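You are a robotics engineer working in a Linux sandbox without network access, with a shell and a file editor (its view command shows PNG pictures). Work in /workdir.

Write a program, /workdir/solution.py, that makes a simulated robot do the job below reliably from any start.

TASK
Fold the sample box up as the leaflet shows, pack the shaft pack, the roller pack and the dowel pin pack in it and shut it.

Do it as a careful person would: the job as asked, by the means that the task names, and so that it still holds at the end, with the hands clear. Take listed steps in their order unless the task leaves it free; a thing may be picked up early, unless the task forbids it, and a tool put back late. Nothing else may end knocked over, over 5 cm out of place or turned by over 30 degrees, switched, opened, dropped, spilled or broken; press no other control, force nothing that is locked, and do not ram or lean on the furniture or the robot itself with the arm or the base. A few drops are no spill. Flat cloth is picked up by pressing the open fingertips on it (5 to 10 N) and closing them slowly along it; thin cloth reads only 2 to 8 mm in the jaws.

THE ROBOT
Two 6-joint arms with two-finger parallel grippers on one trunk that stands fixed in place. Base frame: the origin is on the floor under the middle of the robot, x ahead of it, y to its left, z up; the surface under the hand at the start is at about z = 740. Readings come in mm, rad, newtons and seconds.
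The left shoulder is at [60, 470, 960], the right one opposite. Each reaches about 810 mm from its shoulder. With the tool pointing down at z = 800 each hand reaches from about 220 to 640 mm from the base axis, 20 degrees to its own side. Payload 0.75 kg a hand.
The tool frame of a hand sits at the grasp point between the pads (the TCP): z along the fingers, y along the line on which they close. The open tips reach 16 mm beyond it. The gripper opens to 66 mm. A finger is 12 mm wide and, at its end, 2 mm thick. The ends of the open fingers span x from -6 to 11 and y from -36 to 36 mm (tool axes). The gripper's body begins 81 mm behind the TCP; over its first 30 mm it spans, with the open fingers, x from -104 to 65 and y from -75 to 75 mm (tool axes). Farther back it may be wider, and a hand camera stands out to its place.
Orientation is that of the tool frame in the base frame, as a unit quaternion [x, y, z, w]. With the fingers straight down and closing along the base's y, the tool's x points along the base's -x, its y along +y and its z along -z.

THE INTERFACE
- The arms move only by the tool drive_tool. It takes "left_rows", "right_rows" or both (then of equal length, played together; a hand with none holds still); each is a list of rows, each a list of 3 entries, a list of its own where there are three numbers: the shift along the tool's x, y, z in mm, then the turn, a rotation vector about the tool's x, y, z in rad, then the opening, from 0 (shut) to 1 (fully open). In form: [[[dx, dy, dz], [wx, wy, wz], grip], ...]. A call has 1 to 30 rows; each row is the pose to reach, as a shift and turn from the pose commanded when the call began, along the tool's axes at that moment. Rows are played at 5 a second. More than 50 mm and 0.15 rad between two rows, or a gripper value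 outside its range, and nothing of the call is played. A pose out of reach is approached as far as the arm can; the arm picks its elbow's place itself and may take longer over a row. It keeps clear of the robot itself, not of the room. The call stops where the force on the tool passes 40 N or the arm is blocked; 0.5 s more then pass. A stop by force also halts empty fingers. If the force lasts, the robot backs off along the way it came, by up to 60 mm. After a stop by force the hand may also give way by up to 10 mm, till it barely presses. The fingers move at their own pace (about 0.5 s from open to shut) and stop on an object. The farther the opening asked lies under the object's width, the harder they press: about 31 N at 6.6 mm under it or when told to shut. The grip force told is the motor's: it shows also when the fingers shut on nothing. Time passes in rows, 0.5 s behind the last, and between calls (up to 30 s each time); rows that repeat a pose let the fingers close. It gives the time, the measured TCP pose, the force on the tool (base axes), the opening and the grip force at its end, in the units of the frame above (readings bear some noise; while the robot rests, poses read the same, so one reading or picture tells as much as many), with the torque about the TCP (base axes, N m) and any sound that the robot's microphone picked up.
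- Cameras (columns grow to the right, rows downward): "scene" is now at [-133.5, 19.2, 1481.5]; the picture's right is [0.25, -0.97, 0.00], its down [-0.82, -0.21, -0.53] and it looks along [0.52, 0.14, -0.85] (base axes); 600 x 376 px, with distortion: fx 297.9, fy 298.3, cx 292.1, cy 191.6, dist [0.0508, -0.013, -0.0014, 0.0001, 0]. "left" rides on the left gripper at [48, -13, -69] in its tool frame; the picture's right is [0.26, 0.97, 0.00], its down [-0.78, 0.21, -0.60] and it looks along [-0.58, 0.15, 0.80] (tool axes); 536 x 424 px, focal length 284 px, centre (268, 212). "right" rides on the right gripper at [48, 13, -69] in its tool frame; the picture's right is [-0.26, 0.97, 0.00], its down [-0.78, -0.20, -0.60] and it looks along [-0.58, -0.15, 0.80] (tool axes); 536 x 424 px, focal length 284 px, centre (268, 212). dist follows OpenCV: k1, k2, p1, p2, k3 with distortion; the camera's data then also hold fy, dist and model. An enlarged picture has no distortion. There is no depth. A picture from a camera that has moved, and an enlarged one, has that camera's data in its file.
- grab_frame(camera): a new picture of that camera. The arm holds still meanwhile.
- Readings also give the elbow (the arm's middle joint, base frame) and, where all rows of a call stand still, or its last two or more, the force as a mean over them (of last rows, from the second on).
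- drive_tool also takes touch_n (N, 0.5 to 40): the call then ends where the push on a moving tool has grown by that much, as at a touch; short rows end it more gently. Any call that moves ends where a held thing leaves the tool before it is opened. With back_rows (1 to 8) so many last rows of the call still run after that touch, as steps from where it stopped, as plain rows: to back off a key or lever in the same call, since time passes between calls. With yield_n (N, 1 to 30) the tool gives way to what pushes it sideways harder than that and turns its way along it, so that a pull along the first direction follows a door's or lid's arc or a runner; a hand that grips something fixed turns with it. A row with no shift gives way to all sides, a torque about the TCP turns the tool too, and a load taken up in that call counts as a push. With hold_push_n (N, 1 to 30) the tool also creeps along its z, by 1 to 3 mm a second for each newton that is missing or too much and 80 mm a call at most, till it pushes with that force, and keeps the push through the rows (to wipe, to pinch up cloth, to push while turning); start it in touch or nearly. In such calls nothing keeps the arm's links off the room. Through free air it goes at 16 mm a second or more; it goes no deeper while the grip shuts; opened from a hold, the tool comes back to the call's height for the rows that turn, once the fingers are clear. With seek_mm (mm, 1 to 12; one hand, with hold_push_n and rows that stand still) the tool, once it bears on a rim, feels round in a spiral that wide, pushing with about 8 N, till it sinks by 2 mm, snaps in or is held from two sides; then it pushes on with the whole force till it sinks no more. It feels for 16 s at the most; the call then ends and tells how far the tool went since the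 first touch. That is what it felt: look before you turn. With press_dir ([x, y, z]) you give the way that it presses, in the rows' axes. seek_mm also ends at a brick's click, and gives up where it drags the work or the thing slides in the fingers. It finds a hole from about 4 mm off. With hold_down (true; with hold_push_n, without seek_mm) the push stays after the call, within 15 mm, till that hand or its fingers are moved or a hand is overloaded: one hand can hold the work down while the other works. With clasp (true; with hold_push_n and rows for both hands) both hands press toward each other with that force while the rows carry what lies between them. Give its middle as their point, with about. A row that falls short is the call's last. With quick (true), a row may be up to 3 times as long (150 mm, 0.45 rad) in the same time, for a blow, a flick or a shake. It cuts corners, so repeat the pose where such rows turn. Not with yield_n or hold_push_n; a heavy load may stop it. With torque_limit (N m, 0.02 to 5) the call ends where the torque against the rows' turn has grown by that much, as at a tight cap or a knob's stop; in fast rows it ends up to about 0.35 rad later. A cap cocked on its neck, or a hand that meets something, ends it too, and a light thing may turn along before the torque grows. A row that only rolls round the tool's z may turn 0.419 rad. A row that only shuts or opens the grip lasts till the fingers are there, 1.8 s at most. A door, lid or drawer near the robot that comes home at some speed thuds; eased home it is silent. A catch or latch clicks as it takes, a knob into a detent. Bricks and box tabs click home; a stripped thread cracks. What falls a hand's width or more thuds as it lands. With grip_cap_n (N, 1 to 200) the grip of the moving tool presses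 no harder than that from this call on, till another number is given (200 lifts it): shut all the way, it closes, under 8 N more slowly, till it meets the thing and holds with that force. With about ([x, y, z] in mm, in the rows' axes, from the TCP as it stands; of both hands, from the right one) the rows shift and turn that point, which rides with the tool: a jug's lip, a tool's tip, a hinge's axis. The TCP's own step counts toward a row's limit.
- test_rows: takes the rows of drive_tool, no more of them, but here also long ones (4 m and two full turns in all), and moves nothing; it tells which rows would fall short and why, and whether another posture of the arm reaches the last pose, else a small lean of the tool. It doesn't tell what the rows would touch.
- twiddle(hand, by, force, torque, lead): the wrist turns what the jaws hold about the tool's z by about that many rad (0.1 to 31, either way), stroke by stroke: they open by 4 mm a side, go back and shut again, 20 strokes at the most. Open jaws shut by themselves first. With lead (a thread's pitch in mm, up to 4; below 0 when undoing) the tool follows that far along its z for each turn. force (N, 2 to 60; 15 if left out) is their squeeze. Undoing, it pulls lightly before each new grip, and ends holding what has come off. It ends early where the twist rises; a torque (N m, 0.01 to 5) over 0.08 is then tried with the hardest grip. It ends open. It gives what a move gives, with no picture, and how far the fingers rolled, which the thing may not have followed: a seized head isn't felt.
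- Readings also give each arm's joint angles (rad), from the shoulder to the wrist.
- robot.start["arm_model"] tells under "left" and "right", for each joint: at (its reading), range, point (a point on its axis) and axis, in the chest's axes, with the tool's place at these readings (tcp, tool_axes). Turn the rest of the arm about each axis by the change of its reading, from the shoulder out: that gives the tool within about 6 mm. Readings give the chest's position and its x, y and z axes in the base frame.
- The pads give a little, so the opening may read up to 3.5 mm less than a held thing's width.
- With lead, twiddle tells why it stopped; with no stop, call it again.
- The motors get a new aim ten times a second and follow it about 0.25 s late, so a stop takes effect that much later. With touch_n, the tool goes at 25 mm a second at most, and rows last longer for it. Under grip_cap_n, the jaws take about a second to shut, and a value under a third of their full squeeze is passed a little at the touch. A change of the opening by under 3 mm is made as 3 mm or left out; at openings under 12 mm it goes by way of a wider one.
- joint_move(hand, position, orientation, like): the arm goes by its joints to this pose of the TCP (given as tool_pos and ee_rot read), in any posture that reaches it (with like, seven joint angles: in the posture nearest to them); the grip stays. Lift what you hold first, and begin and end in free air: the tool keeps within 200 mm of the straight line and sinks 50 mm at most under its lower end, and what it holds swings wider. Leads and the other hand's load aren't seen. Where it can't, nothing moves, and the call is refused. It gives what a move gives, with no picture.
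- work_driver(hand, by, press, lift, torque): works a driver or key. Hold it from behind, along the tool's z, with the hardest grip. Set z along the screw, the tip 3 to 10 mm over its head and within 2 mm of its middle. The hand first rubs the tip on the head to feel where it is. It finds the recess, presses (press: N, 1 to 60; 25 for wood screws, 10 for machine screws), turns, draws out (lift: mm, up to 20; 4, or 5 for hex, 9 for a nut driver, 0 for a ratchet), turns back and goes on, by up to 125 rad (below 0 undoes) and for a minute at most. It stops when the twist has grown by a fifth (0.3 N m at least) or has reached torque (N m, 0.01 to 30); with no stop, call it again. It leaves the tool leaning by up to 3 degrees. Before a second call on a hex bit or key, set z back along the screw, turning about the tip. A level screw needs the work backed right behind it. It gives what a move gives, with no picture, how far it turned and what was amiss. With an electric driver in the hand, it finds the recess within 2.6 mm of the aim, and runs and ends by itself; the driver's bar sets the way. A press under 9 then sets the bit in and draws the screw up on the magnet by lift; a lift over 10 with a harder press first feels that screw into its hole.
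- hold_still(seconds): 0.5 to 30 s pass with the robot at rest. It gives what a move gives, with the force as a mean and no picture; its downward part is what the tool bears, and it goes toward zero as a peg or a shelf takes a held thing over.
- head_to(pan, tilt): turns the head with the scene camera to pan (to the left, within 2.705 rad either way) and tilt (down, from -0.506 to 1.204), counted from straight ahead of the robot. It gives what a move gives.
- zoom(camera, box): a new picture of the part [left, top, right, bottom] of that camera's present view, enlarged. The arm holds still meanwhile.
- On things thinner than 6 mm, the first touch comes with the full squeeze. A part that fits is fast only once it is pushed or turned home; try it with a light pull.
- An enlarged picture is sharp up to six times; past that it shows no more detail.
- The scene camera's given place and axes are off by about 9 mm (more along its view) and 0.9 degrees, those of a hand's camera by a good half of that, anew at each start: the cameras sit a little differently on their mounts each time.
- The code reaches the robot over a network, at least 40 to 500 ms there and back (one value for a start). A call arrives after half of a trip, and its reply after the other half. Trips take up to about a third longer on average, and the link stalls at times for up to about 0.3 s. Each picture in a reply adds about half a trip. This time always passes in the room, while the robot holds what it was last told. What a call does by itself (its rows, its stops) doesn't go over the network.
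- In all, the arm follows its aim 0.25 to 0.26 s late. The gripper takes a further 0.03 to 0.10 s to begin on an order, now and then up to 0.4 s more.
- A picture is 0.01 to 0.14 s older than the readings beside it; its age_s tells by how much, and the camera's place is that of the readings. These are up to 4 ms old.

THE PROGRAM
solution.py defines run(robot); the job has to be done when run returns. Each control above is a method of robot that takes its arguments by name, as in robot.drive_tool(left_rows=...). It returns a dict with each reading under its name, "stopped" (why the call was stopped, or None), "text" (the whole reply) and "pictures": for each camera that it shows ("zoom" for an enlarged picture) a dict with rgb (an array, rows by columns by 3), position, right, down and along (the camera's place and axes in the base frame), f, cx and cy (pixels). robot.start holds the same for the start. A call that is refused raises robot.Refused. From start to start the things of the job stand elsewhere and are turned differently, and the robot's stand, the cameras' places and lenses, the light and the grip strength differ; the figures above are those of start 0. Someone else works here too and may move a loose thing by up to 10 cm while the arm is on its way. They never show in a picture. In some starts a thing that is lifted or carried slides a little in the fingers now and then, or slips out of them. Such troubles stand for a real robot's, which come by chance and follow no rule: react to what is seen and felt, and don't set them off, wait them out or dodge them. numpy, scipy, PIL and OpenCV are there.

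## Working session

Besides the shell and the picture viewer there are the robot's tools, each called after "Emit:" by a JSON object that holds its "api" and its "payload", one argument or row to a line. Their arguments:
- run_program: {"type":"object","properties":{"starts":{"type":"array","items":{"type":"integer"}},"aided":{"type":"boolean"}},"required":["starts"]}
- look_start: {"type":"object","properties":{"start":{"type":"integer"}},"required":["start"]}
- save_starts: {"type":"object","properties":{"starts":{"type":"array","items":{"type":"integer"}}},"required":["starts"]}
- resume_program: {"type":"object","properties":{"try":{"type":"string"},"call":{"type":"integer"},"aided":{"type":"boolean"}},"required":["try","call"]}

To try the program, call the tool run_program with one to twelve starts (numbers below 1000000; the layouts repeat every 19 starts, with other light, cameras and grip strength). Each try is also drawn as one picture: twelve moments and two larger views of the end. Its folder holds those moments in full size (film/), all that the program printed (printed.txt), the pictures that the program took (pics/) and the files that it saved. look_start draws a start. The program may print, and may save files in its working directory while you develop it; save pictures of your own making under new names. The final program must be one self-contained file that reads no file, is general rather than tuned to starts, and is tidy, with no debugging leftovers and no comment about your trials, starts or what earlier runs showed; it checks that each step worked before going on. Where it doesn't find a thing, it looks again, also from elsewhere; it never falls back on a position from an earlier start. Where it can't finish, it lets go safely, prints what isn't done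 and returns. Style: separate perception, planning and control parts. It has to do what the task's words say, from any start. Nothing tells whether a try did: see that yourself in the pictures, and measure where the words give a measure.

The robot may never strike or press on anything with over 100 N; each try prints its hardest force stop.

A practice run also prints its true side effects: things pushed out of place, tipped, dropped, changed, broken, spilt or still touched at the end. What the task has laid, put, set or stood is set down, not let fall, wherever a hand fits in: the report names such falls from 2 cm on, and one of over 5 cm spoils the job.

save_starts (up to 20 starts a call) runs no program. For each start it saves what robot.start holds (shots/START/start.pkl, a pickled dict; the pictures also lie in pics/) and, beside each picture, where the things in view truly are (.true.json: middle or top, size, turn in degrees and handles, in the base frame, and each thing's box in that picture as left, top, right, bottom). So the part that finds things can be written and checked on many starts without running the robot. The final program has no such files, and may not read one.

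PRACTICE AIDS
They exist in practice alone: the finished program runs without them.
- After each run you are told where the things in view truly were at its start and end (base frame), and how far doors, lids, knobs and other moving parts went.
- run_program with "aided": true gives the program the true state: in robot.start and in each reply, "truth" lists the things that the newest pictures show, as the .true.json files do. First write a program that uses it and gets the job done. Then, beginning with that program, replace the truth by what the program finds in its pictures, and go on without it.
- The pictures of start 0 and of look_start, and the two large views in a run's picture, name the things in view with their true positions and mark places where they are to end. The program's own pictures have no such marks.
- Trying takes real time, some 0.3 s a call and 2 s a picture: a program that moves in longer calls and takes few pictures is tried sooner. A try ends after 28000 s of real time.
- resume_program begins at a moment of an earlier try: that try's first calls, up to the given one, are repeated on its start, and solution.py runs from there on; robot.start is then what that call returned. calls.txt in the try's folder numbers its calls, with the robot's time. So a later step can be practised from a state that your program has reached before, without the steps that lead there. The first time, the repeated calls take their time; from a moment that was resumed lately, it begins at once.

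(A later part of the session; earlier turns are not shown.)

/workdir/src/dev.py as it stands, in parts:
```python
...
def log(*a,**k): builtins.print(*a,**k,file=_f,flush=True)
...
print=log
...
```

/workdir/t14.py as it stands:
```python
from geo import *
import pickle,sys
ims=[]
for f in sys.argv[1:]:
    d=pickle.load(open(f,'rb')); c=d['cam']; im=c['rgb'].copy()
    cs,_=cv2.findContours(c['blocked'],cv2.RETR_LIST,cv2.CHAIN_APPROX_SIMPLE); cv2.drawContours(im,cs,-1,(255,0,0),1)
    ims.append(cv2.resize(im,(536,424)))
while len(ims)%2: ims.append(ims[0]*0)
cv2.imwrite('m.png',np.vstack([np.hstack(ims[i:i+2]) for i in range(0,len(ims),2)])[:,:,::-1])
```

Emit:
{"api": "run_program", "payload": {
  "starts": [32,38,39,40,42,44,45,41],
  "aided": true
}}

```text
start 32: the program ran to its end; ended at 650 s after 426 calls; force stops 3, the hardest at 46 N; side effects: samples flap is still touched; picture: runs/061_start32/film.png
truly, at the start (base frame, mm): sample box middle [348.0, 208.0, 741.0], turned -8.0 degrees; shaft pack middle [524.0, -1.0, 752.0], turned 161.0 degrees; sample box inside top [348.0, 210.0, 743.0], turned -8.0 degrees; roller pack middle [302.0, -178.0, 754.0], turned -113.0 degrees; dowel pin pack middle [271.0, -68.0, 750.0], turned -140.0 degrees; sample box right back ear middle [485.0, 298.0, 741.0], turned to 0.0 degrees (shut 90.0, open 0.0); sample box back wall middle [363.0, 315.0, 741.0], turned to -0.0 degrees (shut 90.0, open 0.0); sample box right side middle [470.0, 192.0, 741.0], turned to 0.0 degrees (shut 90.0, open 0.0); sample box right lid wing middle [488.0, 406.0, 741.0], turned to 0.0 degrees (shut 90.0, open 0.0); sample box lid middle [376.0, 417.0, 741.0], turned to 0.0 degrees (shut 90.0,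 open 0.0); sample box inner wall middle [326.0, 42.0, 741.0], turned to -0.0 degrees (shut 90.0, open 0.0); sample box wall top middle [330.0, 71.0, 741.0], turned to -0.0 degrees (shut 90.0, open 0.0); sample box left back ear middle [241.0, 331.0, 741.0], turned to 0.0 degrees (shut 90.0, open 0.0); sample box right front ear middle [456.0, 85.0, 741.0], turned to -0.0 degrees (shut 90.0, open 0.0); sample box front wall middle [334.0, 101.0, 741.0], turned to -0.0 degrees (shut 90.0, open 0.0); leaflet middle [673.0, 358.0, 873.0], turned -85.0 degrees
truly, at the end (base frame, mm): sample box middle [338.0, -185.0, 805.0], turned 45.0 degrees; shaft pack middle [542.0, -275.0, 752.0], turned 180.0 degrees; sample box inside top [337.0, -184.0, 806.0], turned 45.0 degrees; roller pack middle [305.0, -282.0, 754.0], turned 179.0 degrees; dowel pin pack middle [401.0, -288.0, 750.0], turned -180.0 degrees; sample box left front ear middle [336.0, -292.0, 820.0], turned to 86.3 degrees (shut 90.0, open 0.0); sample box wall top middle [396.0, -274.0, 866.0], turned to 41.0 degrees (shut 90.0, open 0.0); sample box inner wall middle [376.0, -256.0, 869.0], turned to 76.8 degrees (shut 90.0, open 0.0); sample box front wall middle [394.0, -260.0, 841.0], turned to 52.4 degrees (shut 90.0, open 0.0); sample box left side middle [264.0, -253.0, 796.0], turned to 88.6 degrees (shut 90.0, open 0.0); sample box right front ear middle [426.0, -202.0, 867.0], turned to 86.3 degrees (shut 90.0, open 0.0); sample box left back ear middle [231.0, -174.0, 793.0], turned to 85.7 degrees (shut 90.0, open 0.0)
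truly, parts that move: sample box right back ear turns from 90 (shut) to 0 (open) degrees: 0 at the start, -72.1 to 162.8 on the way, 85.9 at the end; sample box back wall turns from 90 (shut) to 0 (open) degrees: -0 at the start, -15.4 to 0.7 on the way, -0.8 at the end; sample box right side turns from 90 (shut) to 0 (open) degrees: 0 at the start, 0 to 160.9 on the way, 88.6 at the end; sample box right lid wing turns from 90 (shut) to 0 (open) degrees: 0 at the start, 0 to 0.6 on the way, 0.6 at the end; sample box lid turns from 90 (shut) to 0 (open) degrees: 0 at the start, -0.7 to 1 on the way, -0.7 at the end; sample box inner wall turns from 90 (shut) to 0 (open) degrees: -0 at the start, -0 to 154.8 on the way, 76.8 at the end; sample box wall top turns from 90 (shut) to 0 (open) degrees: -0 at the start, -0.1 to 80.5 on the way, 41 at the end; sample box left back ear turns from 90 (shut) to 0 (open) degrees: 0 at the start, -70.5 to 162.7 on the way, 85.7 at the end

start 38: the program ran to its end; ended at 842 s after 544 calls; force stops 2, the hardest at 40 N; side effects: none; picture: runs/061_start38/film.png
truly, at the start (base frame, mm): sample box middle [497.0, 177.0, 741.0], turned 21.0 degrees; shaft pack middle [328.0, -164.0, 752.0], turned -20.0 degrees; sample box inside top [497.0, 178.0, 743.0], turned 21.0 degrees; roller pack middle [263.0, -23.0, 754.0], turned -133.0 degrees; dowel pin pack middle [365.0, -27.0, 750.0], turned 38.0 degrees; sample box left side middle [382.0, 133.0, 741.0], turned to 0.0 degrees (shut 90.0, open 0.0); sample box left back ear middle [344.0, 234.0, 741.0], turned to 0.0 degrees (shut 90.0, open 0.0); sample box left front ear middle [420.0, 33.0, 741.0], turned to -0.0 degrees (shut 90.0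, open 0.0); sample box left lid wing middle [317.0, 338.0, 741.0], turned to 0.0 degrees (shut 90.0, open 0.0); sample box back wall middle [459.0, 278.0, 741.0], turned to -0.0 degrees (shut 90.0, open 0.0); sample box inner wall middle [556.0, 20.0, 741.0], turned to -0.0 degrees (shut 90.0, open 0.0); sample box front wall middle [535.0, 75.0, 741.0], turned to -0.0 degrees (shut 90.0, open 0.0); sample box wall top middle [546.0, 47.0, 741.0], turned to -0.0 degrees (shut 90.0, open 0.0); sample box lid middle [423.0, 375.0, 741.0], turned to 0.0 degrees (shut 90.0, open 0.0); sample box right side middle [613.0, 220.0, 741.0], turned to 0.0 degrees (shut 90.0, open 0.0); sample box right back ear middle [575.0, 321.0, 741.0], turned to 0.0 degrees (shut 90.0, open 0.0)
truly, at the end (base frame, mm): sample box middle [408.0, -81.0, 741.0], turned 3.0 degrees; shaft pack middle [405.0, -36.0, 755.0], turned 3.0 degrees
truly, parts that move: sample box left side turns from 90 (shut) to 0 (open) degrees: 0 at the start, 0 to 160.7 on the way, 89.5 at the end; sample box left back ear turns from 90 (shut) to 0 (open) degrees: 0 at the start, -73.2 to 159.3 on the way, 90.4 at the end; sample box left front ear turns from 90 (shut) to 0 (open) degrees: -0 at the start, -76.8 to 161.4 on the way, 89.6 at the end; sample box left lid wing turns from 90 (shut) to 0 (open) degrees: 0 at the start, 0 to 170.6 on the way, 91.3 at the end; sample box back wall turns from 90 (shut) to 0 (open) degrees: -0 at the start, -0.6 to 90.5 on the way, 89.8 at the end; sample box inner wall turns from 90 (shut) to 0 (open) degrees: -0 at the start, -0 to 154.9 on the way, 104.3 at the end; sample box front wall turns from 90 (shut) to 0 (open) degrees: -0 at the start, -0.1 to 90.5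 on the way, 89.7 at the end; sample box wall top turns from 90 (shut) to 0 (open) degrees: -0 at the start, -0.4 to 79.6 on the way, 74.7 at the end

start 39: the program ran to its end; ended at 1108 s after 649 calls; force stops 4, the hardest at 50 N; side effects: none; picture: runs/061_start39/film.png
truly, at the start (base frame, mm): sample box middle [453.0, 269.0, 741.0], turned 35.0 degrees; shaft pack middle [418.0, 27.0, 752.0], turned -8.0 degrees; sample box inside top [452.0, 271.0, 743.0], turned 35.0 degrees; roller pack middle [251.0, -64.0, 754.0], turned -20.0 degrees; dowel pin pack middle [434.0, -85.0, 750.0], turned -27.0 degrees; sample box back wall middle [391.0, 358.0, 741.0], turned to 0.0 degrees (shut 90.0, open 0.0); sample box left back ear middle [291.0, 287.0, 741.0], turned to 0.0 degrees (shut 90.0, open 0.0); sample box lid middle [332.0, 442.0, 741.0], turned to -0.0 degrees (shut 90.0, open 0.0); sample box left side middle [352.0, 199.0, 741.0], turned to -0.0 degrees (shut 90.0, open 0.0); sample box right back ear middle [492.0, 428.0, 741.0], turned to 0.0 degrees (shut 90.0, open 0.0); sample box left lid wing middle [238.0, 380.0, 741.0], turned to 0.0 degrees (shut 90.0, open 0.0); sample box right side middle [554.0, 340.0, 741.0], turned to 0.0 degrees (shut 90.0, open 0.0); sample box right lid wing middle [422.0, 510.0, 741.0], turned to 0.0 degrees (shut 90.0, open 0.0); sample box front wall middle [516.0, 181.0, 742.0], turned to -0.0 degrees (shut 90.0, open 0.0); sample box left front ear middle [414.0, 111.0, 742.0], turned to -0.0 degrees (shut 90.0, open 0.0); sample box wall top middle [533.0, 156.0, 741.0], turned to 0.0 degrees (shut 90.0, open 0.0)
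truly, at the end (base frame, mm): sample box middle [405.0, -76.0, 741.0], turned 3.0 degrees; roller pack middle [370.0, -92.0, 757.0], turned 93.0 degrees
truly, parts that move: sample box back wall turns from 90 (shut) to 0 (open) degrees: 0 at the start, -0.7 to 90.5 on the way, 87.7 at the end; sample box left back ear turns from 90 (shut) to 0 (open) degrees: 0 at the start, -38.4 to 162.1 on the way, 90.1 at the end; sample box lid turns from 90 (shut) to 0 (open) degrees: -0 at the start, -1.8 to 92.6 on the way, 92.6 at the end; sample box left side turns from 90 (shut) to 0 (open) degrees: -0 at the start, -0 to 150.6 on the way, 89.5 at the end; sample box right back ear turns from 90 (shut) to 0 (open) degrees: 0 at the start, -73.5 to 162.8 on the way, 90.1 at the end; sample box left lid wing turns from 90 (shut) to 0 (open) degrees: 0 at the start, 0 to 170.5 on the way, 94.5 at the end; sample box right side turns from 90 (shut) to 0 (open) degrees: 0 at the start, 0 to 159.9 on the way, 89.5 at the end; sample box right lid wing turns from 90 (shut) to 0 (open) degrees: 0 at the start, 0 to 172 on the way, 96.9 at the end

start 40: the program ran to its end; ended at 1134 s after 617 calls; force stops 2, the hardest at 40 N; side effects: none; picture: runs/061_start40/film.png
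truly, at the start (base frame, mm): sample box middle [326.0, 174.0, 741.0], turned 10.0 degrees; shaft pack middle [363.0, -95.0, 752.0], turned -4.0 degrees; sample box inside top [326.0, 176.0, 743.0], turned 10.0 degrees; roller pack middle [493.0, -212.0, 754.0], turned 82.0 degrees; dowel pin pack middle [573.0, -51.0, 750.0], turned -159.0 degrees; sample box left front ear middle [223.0, 47.0, 741.0], turned to -0.0 degrees (shut 90.0, open 0.0); sample box left side middle [205.0, 154.0, 741.0], turned to 0.0 degrees (shut 90.0, open 0.0); sample box front wall middle [344.0, 67.0, 741.0], turned to -0.0 degrees (shut 90.0, open 0.0); sample box wall top middle [349.0, 38.0, 741.0], turned to -0.0 degrees (shut 90.0, open 0.0); sample box inner wall middle [354.0, 9.0, 741.0], turned to -0.0 degrees (shut 90.0, open 0.0); sample box left back ear middle [187.0, 260.0, 741.0], turned to 0.0 degrees (shut 90.0, open 0.0); sample box back wall middle [308.0, 281.0, 741.0], turned to -0.0 degrees (shut 90.0, open 0.0); sample box right front ear middle [465.0, 88.0, 741.0], turned to -0.0 degrees (shut 90.0, open 0.0); sample box right side middle [448.0, 194.0, 741.0], turned to 0.0 degrees (shut 90.0, open 0.0); sample box right back ear middle [430.0, 300.0, 741.0], turned to 0.0 degrees (shut 90.0, open 0.0); sample box left lid wing middle [180.0, 367.0, 741.0], turned to 0.0 degrees (shut 90.0, open 0.0)
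truly, at the end (base frame, mm): sample box middle [400.0, -84.0, 741.0], turned 1.0 degrees; shaft pack middle [398.0, -38.0, 755.0], turned 2.0 degrees
truly, parts that move: sample box left front ear turns from 90 (shut) to 0 (open) degrees: -0 at the start, -38.8 to 160.2 on the way, 89.6 at the end; sample box left side turns from 90 (shut) to 0 (open) degrees: 0 at the start, 0 to 150.9 on the way, 89.5 at the end; sample box front wall turns from 90 (shut) to 0 (open) degrees: -0 at the start, -0.1 to 90.6 on the way, 89.6 at the end; sample box wall top turns from 90 (shut) to 0 (open) degrees: -0 at the start, -0.2 to 81.1 on the way, 78.5 at the end; sample box inner wall turns from 90 (shut) to 0 (open) degrees: -0 at the start, -0 to 154.8 on the way, 100.6 at the end; sample box left back ear turns from 90 (shut) to 0 (open) degrees: 0 at the start, -38.8 to 159.6 on the way, 90 at the end; sample box back wall turns from 90 (shut) to 0 (open) degrees: -0 at the start, -0.2 to 90.5 on the way, 87.7 at the end; sample box right front ear turns from 90 (shut) to 0 (open) degrees: -0 at the start, -75.8 to 159.3 on the way, 89.6 at the end

start 42: the program ran to its end; ended at 1060 s after 591 calls; force stops 3, the hardest at 41 N; side effects: none; picture: runs/061_start42/film.png
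truly, at the start (base frame, mm): sample box middle [418.0, 340.0, 741.0], turned 24.0 degrees; shaft pack middle [355.0, -15.0, 752.0], turned 52.0 degrees; sample box inside top [418.0, 342.0, 743.0], turned 24.0 degrees; roller pack middle [518.0, 66.0, 754.0], turned 57.0 degrees; dowel pin pack middle [575.0, -43.0, 750.0], turned 76.0 degrees; sample box back wall middle [374.0, 439.0, 741.0], turned to -0.0 degrees (shut 90.0, open 0.0); sample box left side middle [306.0, 291.0, 741.0], turned to 0.0 degrees (shut 90.0, open 0.0); sample box left back ear middle [262.0, 389.0, 741.0], turned to 0.0 degrees (shut 90.0, open 0.0); sample box front wall middle [462.0, 241.0, 741.0], turned to -0.0 degrees (shut 90.0, open 0.0); sample box right side middle [531.0, 390.0, 741.0], turned to 0.0 degrees (shut 90.0, open 0.0); sample box right back ear middle [487.0, 489.0, 741.0], turned to 0.0 degrees (shut 90.0, open 0.0); sample box left front ear middle [349.0, 192.0, 741.0], turned to -0.0 degrees (shut 90.0, open 0.0); sample box wall top middle [474.0, 214.0, 741.0], turned to -0.0 degrees (shut 90.0, open 0.0); sample box lid middle [333.0, 534.0, 741.0], turned to 0.0 degrees (shut 90.0, open 0.0); sample box inner wall middle [486.0, 187.0, 741.0], turned to -0.0 degrees (shut 90.0, open 0.0); sample box right front ear middle [574.0, 292.0, 741.0], turned to -0.0 degrees (shut 90.0, open 0.0)
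truly, at the end (base frame, mm): sample box middle [411.0, -84.0, 741.0], turned 1.0 degrees; roller pack middle [377.0, -98.0, 757.0], turned -89.0 degrees; new wheel middle [530.0, -800.0, 756.0], turned -78.0 degrees
truly, parts that move: sample box back wall turns from 90 (shut) to 0 (open) degrees: -0 at the start, -0.2 to 90.5 on the way, 87.6 at the end; sample box left side turns from 90 (shut) to 0 (open) degrees: 0 at the start, 0 to 160.8 on the way, 89.5 at the end; sample box left back ear turns from 90 (shut) to 0 (open) degrees: 0 at the start, -71.4 to 159.9 on the way, 90 at the end; sample box front wall turns from 90 (shut) to 0 (open) degrees: -0 at the start, -0.1 to 90.6 on the way, 89.7 at the end; sample box right side turns from 90 (shut) to 0 (open) degrees: 0 at the start, 0 to 160.2 on the way, 89.5 at the end; sample box right back ear turns from 90 (shut) to 0 (open) degrees: 0 at the start, -74 to 158 on the way, 90 at the end; sample box left front ear turns from 90 (shut) to 0 (open) degrees: -0 at the start, -77.3 to 159.2 on the way, 89.6 at the end; sample box wall top turns from 90 (shut) to 0 (open) degrees: -0 at the start, -0.3 to 79.4 on the way, 75.5 at the end

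start 44: the program ran to its end; ended at 1072 s after 681 calls; force stops 0; side effects: none; picture: runs/061_start44/film.png
truly, at the start (base frame, mm): sample box middle [392.0, 124.0, 741.0], turned 31.0 degrees; shaft pack middle [444.0, -102.0, 752.0], turned 18.0 degrees; sample box inside top [391.0, 126.0, 743.0], turned 31.0 degrees; roller pack middle [311.0, -271.0, 754.0], turned 124.0 degrees; dowel pin pack middle [408.0, -222.0, 750.0], turned 106.0 degrees; sample box left side middle [286.0, 61.0, 741.0], turned to 0.0 degrees (shut 90.0, open 0.0); sample box left front ear middle [342.0, -31.0, 741.0], turned to -0.0 degrees (shut 90.0, open 0.0); sample box front wall middle [448.0, 32.0, 741.0], turned to -0.0 degrees (shut 90.0, open 0.0); sample box left back ear middle [231.0, 153.0, 741.0], turned to 0.0 degrees (shut 90.0, open 0.0); sample box back wall middle [336.0, 217.0, 741.0], turned to -0.0 degrees (shut 90.0, open 0.0); sample box wall top middle [463.0, 6.0, 741.0], turned to -0.0 degrees (shut 90.0, open 0.0); sample box inner wall middle [478.0, -19.0, 741.0], turned to -0.0 degrees (shut 90.0, open 0.0); sample box right side middle [497.0, 188.0, 741.0], turned to 0.0 degrees (shut 90.0, open 0.0); sample box right front ear middle [553.0, 96.0, 741.0], turned to -0.0 degrees (shut 90.0, open 0.0); sample box right back ear middle [442.0, 280.0, 741.0], turned to 0.0 degrees (shut 90.0, open 0.0); sample box left lid wing middle [185.0, 250.0, 741.0], turned to 0.0 degrees (shut 90.0, open 0.0)
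truly, at the end (base frame, mm): sample box middle [415.0, -84.0, 741.0], turned 5.0 degrees; roller pack middle [381.0, -100.0, 757.0], turned 95.0 degrees
truly, parts that move: sample box left side turns from 90 (shut) to 0 (open) degrees: 0 at the start, 0 to 161 on the way, 89.5 at the end; sample box left front ear turns from 90 (shut) to 0 (open) degrees: -0 at the start, -77.7 to 160.1 on the way, 89.6 at the end; sample box front wall turns from 90 (shut) to 0 (open) degrees: -0 at the start, -0.1 to 90.5 on the way, 89.7 at the end; sample box left back ear turns from 90 (shut) to 0 (open) degrees: 0 at the start, -72.2 to 160 on the way, 90 at the end; sample box back wall turns from 90 (shut) to 0 (open) degrees: -0 at the start, -0.3 to 90.5 on the way, 87.6 at the end; sample box wall top turns from 90 (shut) to 0 (open) degrees: -0 at the start, -0.2 to 79.4 on the way, 75.1 at the end; sample box inner wall turns from 90 (shut) to 0 (open) degrees: -0 at the start, -0 to 154.9 on the way, 103.9 at the end; sample box right side turns from 90 (shut) to 0 (open) degrees: 0 at the start, 0 to 160.2 on the way, 89.5 at the end

start 45: the program ran to its end; ended at 951 s after 551 calls; force stops 1, the hardest at 40 N; side effects: none; picture: runs/061_start45/film.png
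truly, at the start (base frame, mm): sample box middle [375.0, 147.0, 741.0], turned 2.0 degrees; shaft pack middle [523.0, -166.0, 752.0], turned -11.0 degrees; sample box inside top [375.0, 149.0, 743.0], turned 2.0 degrees; roller pack middle [375.0, -222.0, 754.0], turned -45.0 degrees; dowel pin pack middle [537.0, -327.0, 750.0], turned 166.0 degrees; sample box left front ear middle [256.0, 36.0, 741.0], turned to -0.0 degrees (shut 90.0, open 0.0); sample box left side middle [252.0, 143.0, 741.0], turned to 0.0 degrees (shut 90.0, open 0.0); sample box front wall middle [379.0, 39.0, 741.0], turned to -0.0 degrees (shut 90.0, open 0.0); sample box wall top middle [379.0, 9.0, 741.0], turned to -0.0 degrees (shut 90.0, open 0.0); sample box inner wall middle [380.0, -20.0, 741.0], turned to -0.0 degrees (shut 90.0, open 0.0); sample box left back ear middle [249.0, 251.0, 741.0], turned to 0.0 degrees (shut 90.0, open 0.0); sample box back wall middle [372.0, 255.0, 741.0], turned to -0.0 degrees (shut 90.0, open 0.0); sample box right front ear middle [501.0, 43.0, 741.0], turned to -0.0 degrees (shut 90.0, open 0.0); sample box right side middle [498.0, 151.0, 741.0], turned to 0.0 degrees (shut 90.0, open 0.0); sample box left lid wing middle [257.0, 358.0, 741.0], turned to 0.0 degrees (shut 90.0, open 0.0); sample box right back ear middle [495.0, 258.0, 741.0], turned to 0.0 degrees (shut 90.0, open 0.0)
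truly, at the end (base frame, mm): sample box middle [399.0, -78.0, 741.0], turned -1.0 degrees
truly, parts that move: sample box left front ear turns from 90 (shut) to 0 (open) degrees: -0 at the start, -43.2 to 160.8 on the way, 89.6 at the end; sample box left side turns from 90 (shut) to 0 (open) degrees: 0 at the start, 0 to 152.1 on the way, 89.6 at the end; sample box front wall turns from 90 (shut) to 0 (open) degrees: -0 at the start, -0.1 to 90.5 on the way, 89.5 at the end; sample box wall top turns from 90 (shut) to 0 (open) degrees: -0 at the start, -0.3 to 82.1 on the way, 80.7 at the end; sample box inner wall turns from 90 (shut) to 0 (open) degrees: -0 at the start, -0 to 154.9 on the way, 98.4 at the end; sample box left back ear turns from 90 (shut) to 0 (open) degrees: 0 at the start, -43.2 to 161.1 on the way, 91.5 at the end; sample box back wall turns from 90 (shut) to 0 (open) degrees: -0 at the start, -0.1 to 90.5 on the way, 87.7 at the end; sample box right front ear turns from 90 (shut) to 0 (open) degrees: -0 at the start, -75.7 to 160 on the way, 89.6 at the end

start 41: the program ran to its end; ended at 885 s after 526 calls; force stops 1, the hardest at 40 N; side effects: none; picture: runs/061_start41/film.png
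truly, at the start (base frame, mm): sample box middle [385.0, 99.0, 741.0], turned -24.0 degrees; shaft pack middle [461.0, -165.0, 752.0], turned -92.0 degrees; sample box inside top [385.0, 101.0, 743.0], turned -24.0 degrees; roller pack middle [276.0, -150.0, 754.0], turned -6.0 degrees; dowel pin pack middle [228.0, -235.0, 750.0], turned -16.0 degrees; sample box front wall middle [341.0, 0.0, 741.0], turned to -0.0 degrees (shut 90.0, open 0.0); sample box left side middle [272.0, 149.0, 741.0], turned to 0.0 degrees (shut 90.0, open 0.0); sample box wall top middle [328.0, -27.0, 741.0], turned to -0.0 degrees (shut 90.0, open 0.0); sample box left front ear middle [229.0, 51.0, 741.0], turned to -0.0 degrees (shut 90.0, open 0.0); sample box inner wall middle [317.0, -54.0, 741.0], turned to -0.0 degrees (shut 90.0, open 0.0); sample box back wall middle [429.0, 198.0, 741.0], turned to -0.0 degrees (shut 90.0, open 0.0); sample box right side middle [497.0, 49.0, 741.0], turned to 0.0 degrees (shut 90.0, open 0.0); sample box left back ear middle [316.0, 248.0, 741.0], turned to 0.0 degrees (shut 90.0, open 0.0); sample box right front ear middle [453.0, -49.0, 741.0], turned to -0.0 degrees (shut 90.0, open 0.0); sample box right back ear middle [541.0, 148.0, 741.0], turned to 0.0 degrees (shut 90.0, open 0.0); sample box lid middle [471.0, 292.0, 741.0], turned to 0.0 degrees (shut 90.0, open 0.0)
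truly, at the end (base frame, mm): sample box middle [376.0, -52.0, 741.0], turned 1.0 degrees; dowel pin pack middle [407.0, -65.0, 753.0], turned 91.0 degrees
truly, parts that move: sample box front wall turns from 90 (shut) to 0 (open) degrees: -0 at the start, -0.1 to 90.5 on the way, 89.6 at the end; sample box left side turns from 90 (shut) to 0 (open) degrees: 0 at the start, 0 to 151.2 on the way, 89.5 at the end; sample box wall top turns from 90 (shut) to 0 (open) degrees: -0 at the start, -0.3 to 79.4 on the way, 77.4 at the end; sample box left front ear turns from 90 (shut) to 0 (open) degrees: -0 at the start, -40.3 to 162.5 on the way, 89.6 at the end; sample box inner wall turns from 90 (shut) to 0 (open) degrees: -0 at the start, -0 to 154.7 on the way, 101.7 at the end; sample box back wall turns from 90 (shut) to 0 (open) degrees: -0 at the start, -0.1 to 90.5 on the way, 87.6 at the end; sample box right side turns from 90 (shut) to 0 (open) degrees: 0 at the start, 0 to 160.4 on the way, 89.5 at the end; sample box left back ear turns from 90 (shut) to 0 (open) degrees: 0 at the start, -40.2 to 172 on the way, 90 at the end
```

```bash
cd /workdir; ./sm 61 | cut -c1-170
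```

```text
## start32: drag:3 p.sideL:2 l.sideR:3 take_pack:3 withdraw:4 p.sideR:2 lower_pack:3 
 RESHAPED {'front': (90, 45), 'top': (79, 5), 'inner': (101, 15)}
 #421 t=630 find_box:820 scene NOFIT [ 368. -180. 37.3] err=[30. 5. -7.7] front=45~7/52 top=5~7/41 inner=15~7/77
 RESHAPED {'front': (90, 0), 'top': (79, 0), 'inner': (101, 8)}
 #422 t=630 find_box:820 scene NOFIT [413.2 1.3 -0.2] err=[ 75.2 186.3 -45.2] front=0~7/52 top=0~7/41 inner=8~7/77
 RESHAPED {'front': (90, 0), 'top': (79, 0), 'inner': (101, 8)}
 #425 t=641 find_box:820 scene NOFIT [ 372. -180. 37.3] err=[34. 5. -7.7] front=0~7/52 top=0~7/41 inner=8~7/77
 RESHAPED {'front': (90, 0), 'top': (79, 0), 'inner': (101, 8)}
 #426 t=641 find_box:820 scene NOFIT [413.2 1.3 -0.2] err=[ 75.2 186.3 -45.2] front=0~7/52 top=0~7/41 inner=8~7/77
<run_path>.Stopped: the box isn't in sight
END 640.8 [338.0, -185.0, 805.0] 45.0 22 top=41 inner=77 front=52
== checkpoint fold_ears call 274 t=404.7
## start38: drag:4 l.sideR:2 take_pack:6 lower_pack:6 
 EXTRA 190 ['stopped in row 26 (left hand): force at 40 N 
 EXTRA 313 [('heard', 'click, click'), 'stopped in row 2 (left hand): force at 40 N 
END 841.6 [408.0, -81.0, 741.0] 3.0 0 
== checkpoint shut call 544 t=841.6
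## start39: drag:7 l.sideR:6 take_pack:6 l.wingR:2 lower_pack:6 
 EXTRA 283 ['stopped in row 26 (left hand): force at 40 N 
 EXTRA 388 ['stopped in row 1 (right hand): the held thing left the tool
 EXTRA 389 ['stopped in row 1 (right hand): the held thing left the tool
 EXTRA 394 ['stopped in row 2 (left hand): force at 40 N 
 EXTRA 396 ['stopped in row 8 (left hand): force at 50 N 
 EXTRA 398 ['stopped in row 9 (left hand): force at 41 N 
 EXTRA 407 [('heard', 'click, click')]
END 1107.6 [405.0, -76.0, 741.0] 3.0 0 
== checkpoint shut call 649 t=1107.6
## start40: drag:2 l.sideR:6 take_pack:6 l.wingR:3 lower_pack:6 
 NOT THERE shaft pack
 EXTRA 147 ['stopped in row 6 (left hand): force at 40 N 
 EXTRA 233 ['stopped in row 19 (left hand): force at 40 N 
 EXTRA 347 [('heard', 'click, click')]
END 1133.2 [400.0, -84.0, 741.0] 1.0 0 
== checkpoint shut call 617 t=1133.2
## start41: drag:3 take_pack:7 lower_pack:6 
 NOT THERE roller pack
 EXTRA 85 ['stopped in row 8 (right hand): the held thing left the tool
Trying again, since stopped in row 8 (right hand): the held thing left the tool
 EXTRA 175 ['stopped in row 26 (left hand): force at 40 N 
 EXTRA 308 [('heard', 'click, click')]
END 885.0 [376.0, -52.0, 741.0] 1.0 0 
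== checkpoint shut call 526 t=885.0
## start42: drag:5 p.sideL:2 l.sideR:2 take_pack:6 lower_pack:6 
 NOT THERE dowel pin pack
 EXTRA 220 ['stopped in row 14 (left hand): force at 40 N 
 EXTRA 343 ['stopped in row 2 (right hand): the held thing left the tool
 EXTRA 350 ['stopped in row 2 (left hand): force at 40 N 
 EXTRA 352 ['stopped in row 8 (left hand): force at 41 N 
 EXTRA 362 [('heard', 'click, click')]
 EXTRA 582 ['stopped in row 20 (right hand): the held thing left the tool
END 1059.6 [411.0, -84.0, 741.0] 1.0 0 
== checkpoint shut call 591 t=1059.6
## start44: l.wingL:9 drag:2 p.sideL:2 l.sideR:2 take_pack:7 lower_pack:7 l.sideL:2 
 EXTRA 312 [('heard', 'click, click')]
Trying again, since an edge doesn't come off the table.
END 1072.2 [415.0, -84.0, 741.0] 5.0 0 
== checkpoint shut call 681 t=1072.2
## start45: drag:3 l.sideR:3 take_pack:5 lower_pack:5 l.sideL:2 
 EXTRA 191 ['stopped in row 19 (left hand): force at 40 N 
 EXTRA 205 ['stopped in row 5 (left hand): the held thing left the tool
 EXTRA 322 [('heard', 'click, click')]
END 950.2 [399.0, -78.0, 741.0] -1.0 0 
== checkpoint shut call 551 t=950.2
```

View /workdir/runs/061_start38/film.png

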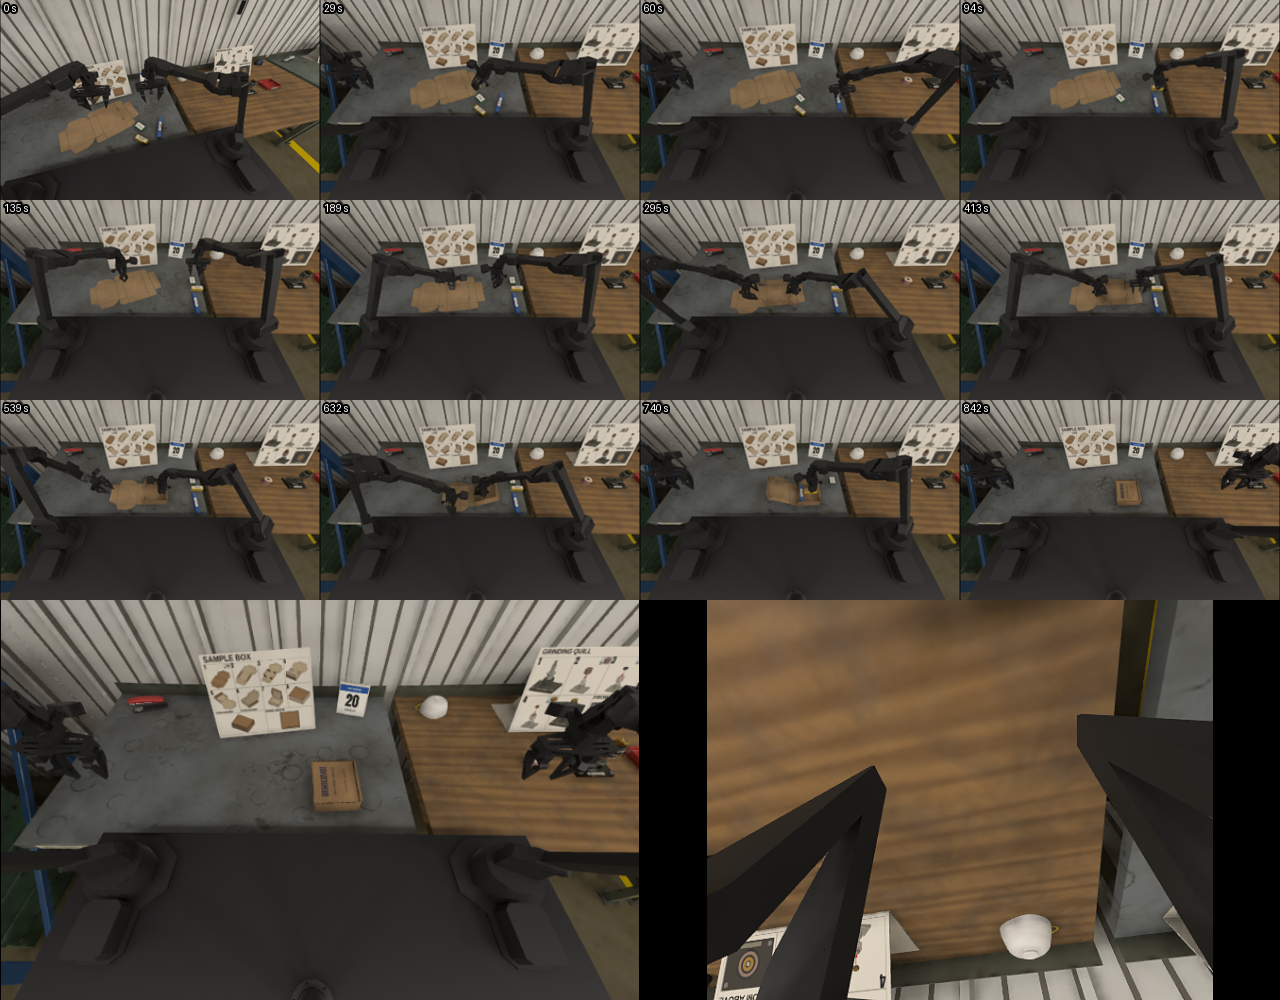

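```bash
cd /workdir && cat > seg <<'E'
#!/usr/bin/env python3
"""seg RUN START from to: log lines between these call numbers"""
import sys,re
on=False
for l in open(f'/workdir/runs/{int(sys.argv[1]):03d}_start{sys.argv[2]}/log.txt'):
    m=re.search(r'^\s*(?:\.|#|EXTRA )(\d+)|#(\d+) t=',l)
    if m: n=int(m[1] or m[2]); on=int(sys.argv[3])<=n<=int(sys.argv[4])
    if on:
        l=re.sub(r' +',' ',l.rstrip()).replace('[ ','[').replace(' ]',']').replace('the force on the tool passed its limit at ','')
        l=re.sub(r'\(the readings.*|; the commanded.*| (side|ear[BF])[LR]=[-0-9~/]+','',l); l=re.sub(r' [a-z_]+:(\d+)',r' \1',l)
        print(l[:150])
E
chmod +x seg; ./seg 61 32 316 424 | head -120
```

```text
 .316 1811 r tip=[-1.5 -214.5 36.6] d=[-1.5 0.7 0.7] f=[0.5 0.2 -0.5] w=3.7 F=5 g=0.0
 .317 1812 r tip=[-0.1 -110.3 9.6] d=[-0.1 -2.5 2.3] f=[2.6 3.3 -5.3] w=3.4 F=16 g=0.0
 .318 1813 r tip=[-0.2 -110. 6.2] d=[-0.2 -2.1 -1.1] f=[-1.3 -1.1 -3.7] w=4.1 F=10 g=1.2
 .319 1814 r tip=[-0.1 -198. 39.2] d=[-0.1 -1.3 -0.4] f=[0.2 0.4 0.] w=3.7 F=11 g=0.1
 .320 1646 r tip=[-1.9 -198.5 102.4] d=[-1.9 -1.7 -2.5] f=[-3. -2.4 7.] w=3.7 F=5 g=0.1
 .322 1648 r tip=[-27.6 -224.1 103.9] d=[-1.3 -0.1 -0.8] f=[0.7 0.4 -0.4] w=66.0 F=8 g=0.1
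 #323 t=477 2180 scene s=0.82 n=186 z=1 [413.2 0.7 -0.2] err=[1.2 1.7 -0.2] front=6/9 top=7~6/9 inner=83~7
 #324 t=477 2181 right s=0.90 n=101 z=8 [413.2 1.3 -0.2] err=[1.2 2.3 -0.2] front=7 top=12~6/9 inner=78~5/84
> roll_front #324 t=477
 .326 1822 r tip=[30.3 -180.9 48.6] d=[0.3 -1.9 -0.4] f=[0.7 0.8 2.2] w=66.0 F=4 g=0.0
 .327 1823 r tip=[32.4 -134.3 24.1] d=[2.4 -5.3 0.] f=[3.7 4.7 -5.] w=66.0 F=13 g=0.2
 .328 1824 r tip=[35. -132.9 23.8] d=[5. -3.9 -0.3] f=[2.5 4.9 -4.5] w=65.6 F=15 g=0.0
 .329 1824 r tip=[27.6 -122.3 24.9] d=[-2.4 6.6 0.8] f=[-1.3 0. -1.8] w=66.0 F=4 g=0.2
 .330 1824 r tip=[26.6 -124.5 24.1] d=[-3.4 4.5 -0.] f=[-1.8 -1.8 0.] w=65.6 F=5 g=0.1
 .331 1825 r tip=[35. -72.7 30.6] d=[5. 2.5 10.9] f=[-1.4 -1.1 -5.8] w=20.7 F=12 g=27.0
 .332 1826 r tip=[35.1 -77.3 28.] d=[5.1 2.2 14.5] f=[-0.3 -0. -7.6] w=10.5 F=18 g=25.8
> seat_front 2 #332 t=493
 .333 1646 l tip=[-1.2 53.5 103.4] d=[-0.7 2.5 -1.6] f=[0.9 -1.5 1.2] w=2.0 F=6 g=0.1
 .335 1648 l tip=[-28.2 166.6 104.1] d=[-1.9 2.6 -0.6] f=[0.1 -0.4 1.3] w=66.0 F=11 g=0.0
 .337 1845 l tip=[-74.7 10.6 73.6] d=[-2.7 0.8 -0.5] f=[0.5 -0.4 0.9] w=0.0 F=5 g=25.9
 .338 1848 r tip=[35.3 -78.2 26.8] d=[5.3 1.3 13.3] f=[-0.4 0.1 -6.6] w=8.2 F=18 g=16.8
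 .339 1849 l tip=[-73.9 -80. 72.6] d=[-1.9 0.5 -0.4] f=[1.2 -2. -0.3] w=0.0 F=14 g=25.8
 .340 1850 l tip=[-71.8 -80.2 73.] d=[0.2 0.3 -0.] f=[0.4 -0.4 0.8] w=0.0 F=14 g=25.7
 .341 1851 l tip=[-71.7 -79. 61.4] d=[0.3 1.5 1.4] f=[0.5 -1.2 -6.5] w=0.0 F=14 g=25.6
 .342 1855 l tip=[-71.8 -78.8 61.] d=[-0.1 0.2 -0.4] f=[-0.5 3.9 -15.5] w=0.0 F=28 g=25.2
 .343 1856 r tip=[28.7 -82.3 9.9] d=[-1.3 -2.8 -3.6] f=[-0.9 -0.7 4.3] w=8.8 F=5 g=16.1
 EXTRA 344 [('heard', 'click, click')]
 .344 1855 l tip=[-72. -77.1 59.2] d=[0.3 0.4 -0.7] f=[-0.8 5.6 -21.5] w=0.0 F=28 g=25.5
 .345 1856 r tip=[28.5 -81.9 9.9] d=[-1.5 -2.4 -3.6] f=[-1. -0.8 4.4] w=8.8 F=5 g=16.8
 .346 1857 l tip=[-79.8 -75.1 81.1] d=[-1. 1. 0.8] f=[2.1 -4.2 -2.] w=0.0 F=17 g=25.3
 .347 1860 l tip=[-71.7 11.9 83.5] d=[0.3 2.2 -0.5] f=[1.7 -3.2 -1.8] w=0.0 F=13 g=25.5
 .348 1646 l tip=[-71.7 11.9 104.2] d=[0.3 2.2 -0.8] f=[1. -2.1 -0.9] w=0.0 F=5 g=25.6
 .350 1648 l tip=[-28.4 165.9 103.6] d=[-2.1 1.9 -1.1] f=[1.9 -1.9 -0.4] w=66.0 F=10 g=0.1
 -> True
 .351 1829 r tip=[28.6 -82.2 9.7] d=[-1.4 -2.7 -3.8] f=[-1. -0.8 4.4] w=24.1 F=7 g=0.6
 .352 1830 r tip=[30.3 -80.5 104.1] d=[0.3 -1. -0.9] f=[-1.4 -1.2 2.2] w=24.1 F=6 g=0.8
 .354 1648 r tip=[-25.2 -224.4 107.] d=[1.1 -0.4 2.4] f=[-0.2 0.2 -1.7] w=65.6 F=7 g=0.8
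 RESHAPED {'front': (90, 0), 'top': (79, 0), 'inner': (101, 8)}
 #355 t=527 2180 scene NOFIT [413.2 1.3 -0.2] err=[76.2 190.3 -44.2] front=0~7/82 top=0~7/43 inner=8~7/85 back=0/-4
 RESHAPED {'front': (90, 22), 'top': (79, 2), 'inner': (101, 14)}
 #357 t=527 820 scene NOFIT [360. -184. 34.8] err=[23. 5. -9.2] front=22~7/82 top=2~7/43 inner=14~7/85 back=0/-4
 RESHAPED {'front': (90, 0), 'top': (79, 0), 'inner': (101, 8)}
 #358 t=527 820 scene NOFIT [413.2 1.3 -0.2] err=[76.2 190.3 -44.2] front=0~7/82 top=0~7/43 inner=8~7/85 back=0/-4
Trying again, since the box isn't in sight.
> withdraw #358 t=527
 .359 1663 l tip=[-29.1 171.8 141.] d=[-0.9 0.7 -2.3] f=[-0.7 0.7 1.9] w=66.0 F=6 g=0.1
 .360 1664 l tip=[-29.2 171.9 158.9] d=[-0.9 0.8 -1.1] f=[0. -0.3 0.5] w=66.0 F=6 g=0.0
 .361 1663 r tip=[-26.9 -231.3 146.3] d=[-1.5 -1.5 -0.2] f=[-0.4 -0.2 1.6] w=65.6 F=6 g=0.0
 .362 1664 r tip=[-25.9 -232.1 160.2] d=[-0.5 -2.3 0.2] f=[1. 1.1 -0.1] w=65.6 F=6 g=0.9
 .364 1668 l tip=[-157.7 558.1 243.6] d=[-2.4 -0.1 -0.4] f=[1.6 0.2 0.4] w=66.0 F=7 g=0.0
 .366 1668 r tip=[-153. -562.1 243.6] d=[-1.8 -0.3 -0.4] f=[1.4 0.4 -0.] w=65.6 F=6 g=0.1
 RESHAPED {'front': (90, 0), 'top': (79, 0), 'inner': (101, 8)}
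 #369 t=542 820 scene NOFIT [368. -180. 37.3] err=[30. 5. -7.7] front=0~7/52 top=0~7/41 inner=8~7/77
 RESHAPED {'front': (90, 0), 'top': (79, 0), 'inner': (101, 8)}
 #370 t=542 820 scene NOFIT [413.2 1.3 -0.2] err=[75.2 186.3 -45.2] front=0~7/52 top=0~7/41 inner=8~7/77
 RESHAPED {'front': (90, 45), 'top': (79, 5), 'inner': (101, 15)}
 #373 t=546 820 scene NOFIT [368. -180. 37.3] err=[30. 5. -7.7] front=45~7/52 top=5~7/41 inner=15~7/77
 RESHAPED {'front': (90, 0), 'top': (79, 0), 'inner': (101, 8)}
 #374 t=546 820 scene NOFIT [413.2 1.3 -0.2] err=[75.2 186.3 -45.2] front=0~7/52 top=0~7/41 inner=8~7/77
 RESHAPED {'front': (90, 0), 'top': (79, 0), 'inner': (101, 8)}
 #377 t=557 820 scene NOFIT [372. -180. 37.3] err=[34. 5. -7.7] front=0~7/52 top=0~7/41 inner=8~7/77
 RESHAPED {'front': (90, 0), 'top': (79, 0), 'inner': (101, 8)}
 #378 t=557 820 scene NOFIT [413.2 1.3 -0.2] err=[75.2 186.3 -45.2] front=0~7/52 top=0~7/41 inner=8~7/77
Trying again, since the box isn't in sight.
> withdraw #378 t=557
 .380 1668 l tip=[-157.5 557.6 243.6] d=[-2.3 -0.5 -0.4] f=[1.6 0.3 0.3] w=66.0 F=5 g=0.1
 .382 1668 r tip=[-153.4 -561.1 243.1] d=[-2.1 0.7 -0.8] f=[0.9 -0.7 -0.4] w=65.6 F=5 g=0.2
 RESHAPED {'front': (90, 0), 'top': (79, 0), 'inner': (101, 8)}
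 #385 t=570 820 scene NOFIT [368. -180. 37.3] err=[30. 5. -7.7] front=0~7/52 top=0~7/41 inner=8~7/77
 RESHAPED {'front': (90, 0), 'top': (79, 0), 'inner': (101, 8)}
 #386 t=570 820 scene NOFIT [413.2 1.3 -0.2] err=[75.2 186.3 -45.2] front=0~7/52 top=0~7/41 inner=8~7/77
 RESHAPED {'front': (90, 45), 'top': (79, 5), 'inner': (101, 15)}
 #389 t=574 820 scene NOFIT [368. -180. 37.3] err=[30. 5. -7.7] front=45~7/52 top=5~7/41 inner=15~7/77
 RESHAPED {'front': (90, 0), 'top': (79, 0), 'inner': (101, 8)}
 #390 t=574 820 scene NOFIT [413.2 1.3 -0.2] err=[75.2 186.3 -45.2] front=0~7/52 top=0~7/41 inner=8~7/77
 RESHAPED {'front': (90, 0), 'top': (79, 0), 'inner': (101, 8)}
 #393 t=585 820 scene NOFIT [372. -180. 37.3] err=[34. 5. -7.7] front=0~7/52 top=0~7/41 inner=8~7/77
 RESHAPED {'front': (90, 0), 'top': (79, 0), 'inner': (101, 8)}
 #394 t=585 820 scene NOFIT [413.2 1.3 -0.2] err=[75.2 186.3 -45.2] front=0~7/52 top=0~7/41 inner=8~7/77
Trying again, since the box isn't in sight.
> withdraw #394 t=585
 .396 1668 l tip=[-157.4 557.6 243.6] d=[-2.2 -0.5 -0.4] f=[1.6 0.3 0.3] w=66.0 F=5 g=0.0
 .398 1668 r tip=[-153.4 -561.2 243.2] d=[-2.2 0.7 -0.7] f=[0.9 -0.7 -0.4] w=65.6 F=4 g=0.0
 RESHAPED {'front': (90, 0), 'top': (79, 0), 'inner': (101, 8)}
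 #401 t=599 820 scene NOFIT [368. -180. 37.3] err=[30. 5. -7.7] front=0~7/52 top=0~7/41 inner=8~7/77
 RESHAPED {'front': (90, 0), 'top': (79, 0), 'inner': (101, 8)}
 #402 t=599 820 scene NOFIT [413.2 1.3 -0.2] err=[75.2 186.3 -45.2] front=0~7/52 top=0~7/41 inner=8~7/77
 RESHAPED {'front': (90, 45), 'top': (79, 5), 'inner': (101, 15)}
 #405 t=602 820 scene NOFIT [368. -180. 37.3] err=[30. 5. -7.7] front=45~7/52 top=5~7/41 inner=15~7/77
 RESHAPED {'front': (90, 0), 'top': (79, 0), 'inner': (101, 8)}
 #406 t=602 820 scene NOFIT [413.2 1.3 -0.2] err=[75.2 186.3 -45.2] front=0~7/52 top=0~7/41 inner=8~7/77
 RESHAPED {'front': (90, 0), 'top': (79, 0), 'inner': (101, 8)}
 #409 t=613 820 scene NOFIT [372. -180. 37.3] err=[34. 5. -7.7] front=0~7/52 top=0~7/41 inner=8~7/77
 RESHAPED {'front': (90, 0), 'top': (79, 0), 'inner': (101, 8)}
 #410 t=613 820 scene NOFIT [413.2 1.3 -0.2] err=[75.2 186.3 -45.2] front=0~7/52 top=0~7/41 inner=8~7/77
Trying again, since the box isn't in sight.
> withdraw #410 t=613
 .412 1668 l tip=[-157.4 557.6 243.7] d=[-2.2 -0.5 -0.3] f=[1.6 0.3 0.3] w=66.0 F=4 g=0.0
 .414 1668 r tip=[-153.3 -561.2 243.2] d=[-2.1 0.7 -0.7] f=[0.9 -0.7 -0.4] w=65.6 F=4 g=0.0
 RESHAPED {'front': (90, 0), 'top': (79, 0), 'inner': (101, 8)}
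 #417 t=626 820 scene NOFIT [368. -180. 37.3] err=[30. 5. -7.7] front=0~7/52 top=0~7/41 inner=8~7/77
 RESHAPED {'front': (90, 0), 'top': (79, 0), 'inner': (101, 8)}
 #418 t=626 820 scene NOFIT [413.2 1.3 -0.2] err=[75.2 186.3 -45.2] front=0~7/52 top=0~7/41 inner=8~7/77
 RESHAPED {'front': (90, 45), 'top': (79, 5), 'inner': (101, 15)}
 #421 t=630 820 scene NOFIT [368. -180. 37.3] err=[30. 5. -7.7] front=45~7/52 top=5~7/41 inner=15~7/77
 RESHAPED {'front': (90, 0), 'top': (79, 0), 'inner': (101, 8)}
 #422 t=630 820 scene NOFIT [413.2 1.3 -0.2] err=[75.2 186.3 -45.2] front=0~7/52 top=0~7/41 inner=8~7/77
 RESHAPED {'front': (90, 0), 'top': (79, 0), 'inner': (101, 8)}
```

```bash
cd /workdir && ls runs/061_start32/film; grep -E "^(34[2-5]|35[0-5]) " runs/061_start32/calls.txt | tr '\n' ';'; python3 t14.py runs/061_start32/d/0355.pkl runs/061_start32/d/0357.pkl
```

```text
00_0s.png
01_39s.png
02_66s.png
03_112s.png
04_178s.png
05_247s.png
06_383s.png
07_499s.png
08_546s.png
09_585s.png
10_613s.png
11_650s.png
342 506.7 s drive_tool;343 509.0 s drive_tool;344 510.8 s drive_tool;345 512.5 s drive_tool;350 521.1 s drive_tool;351 522.4 s drive_tool;352 523.8 s drive_tool;353 526.0 s joint_move;354 526.9 s drive_tool;355 527.0 s zoom;
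```

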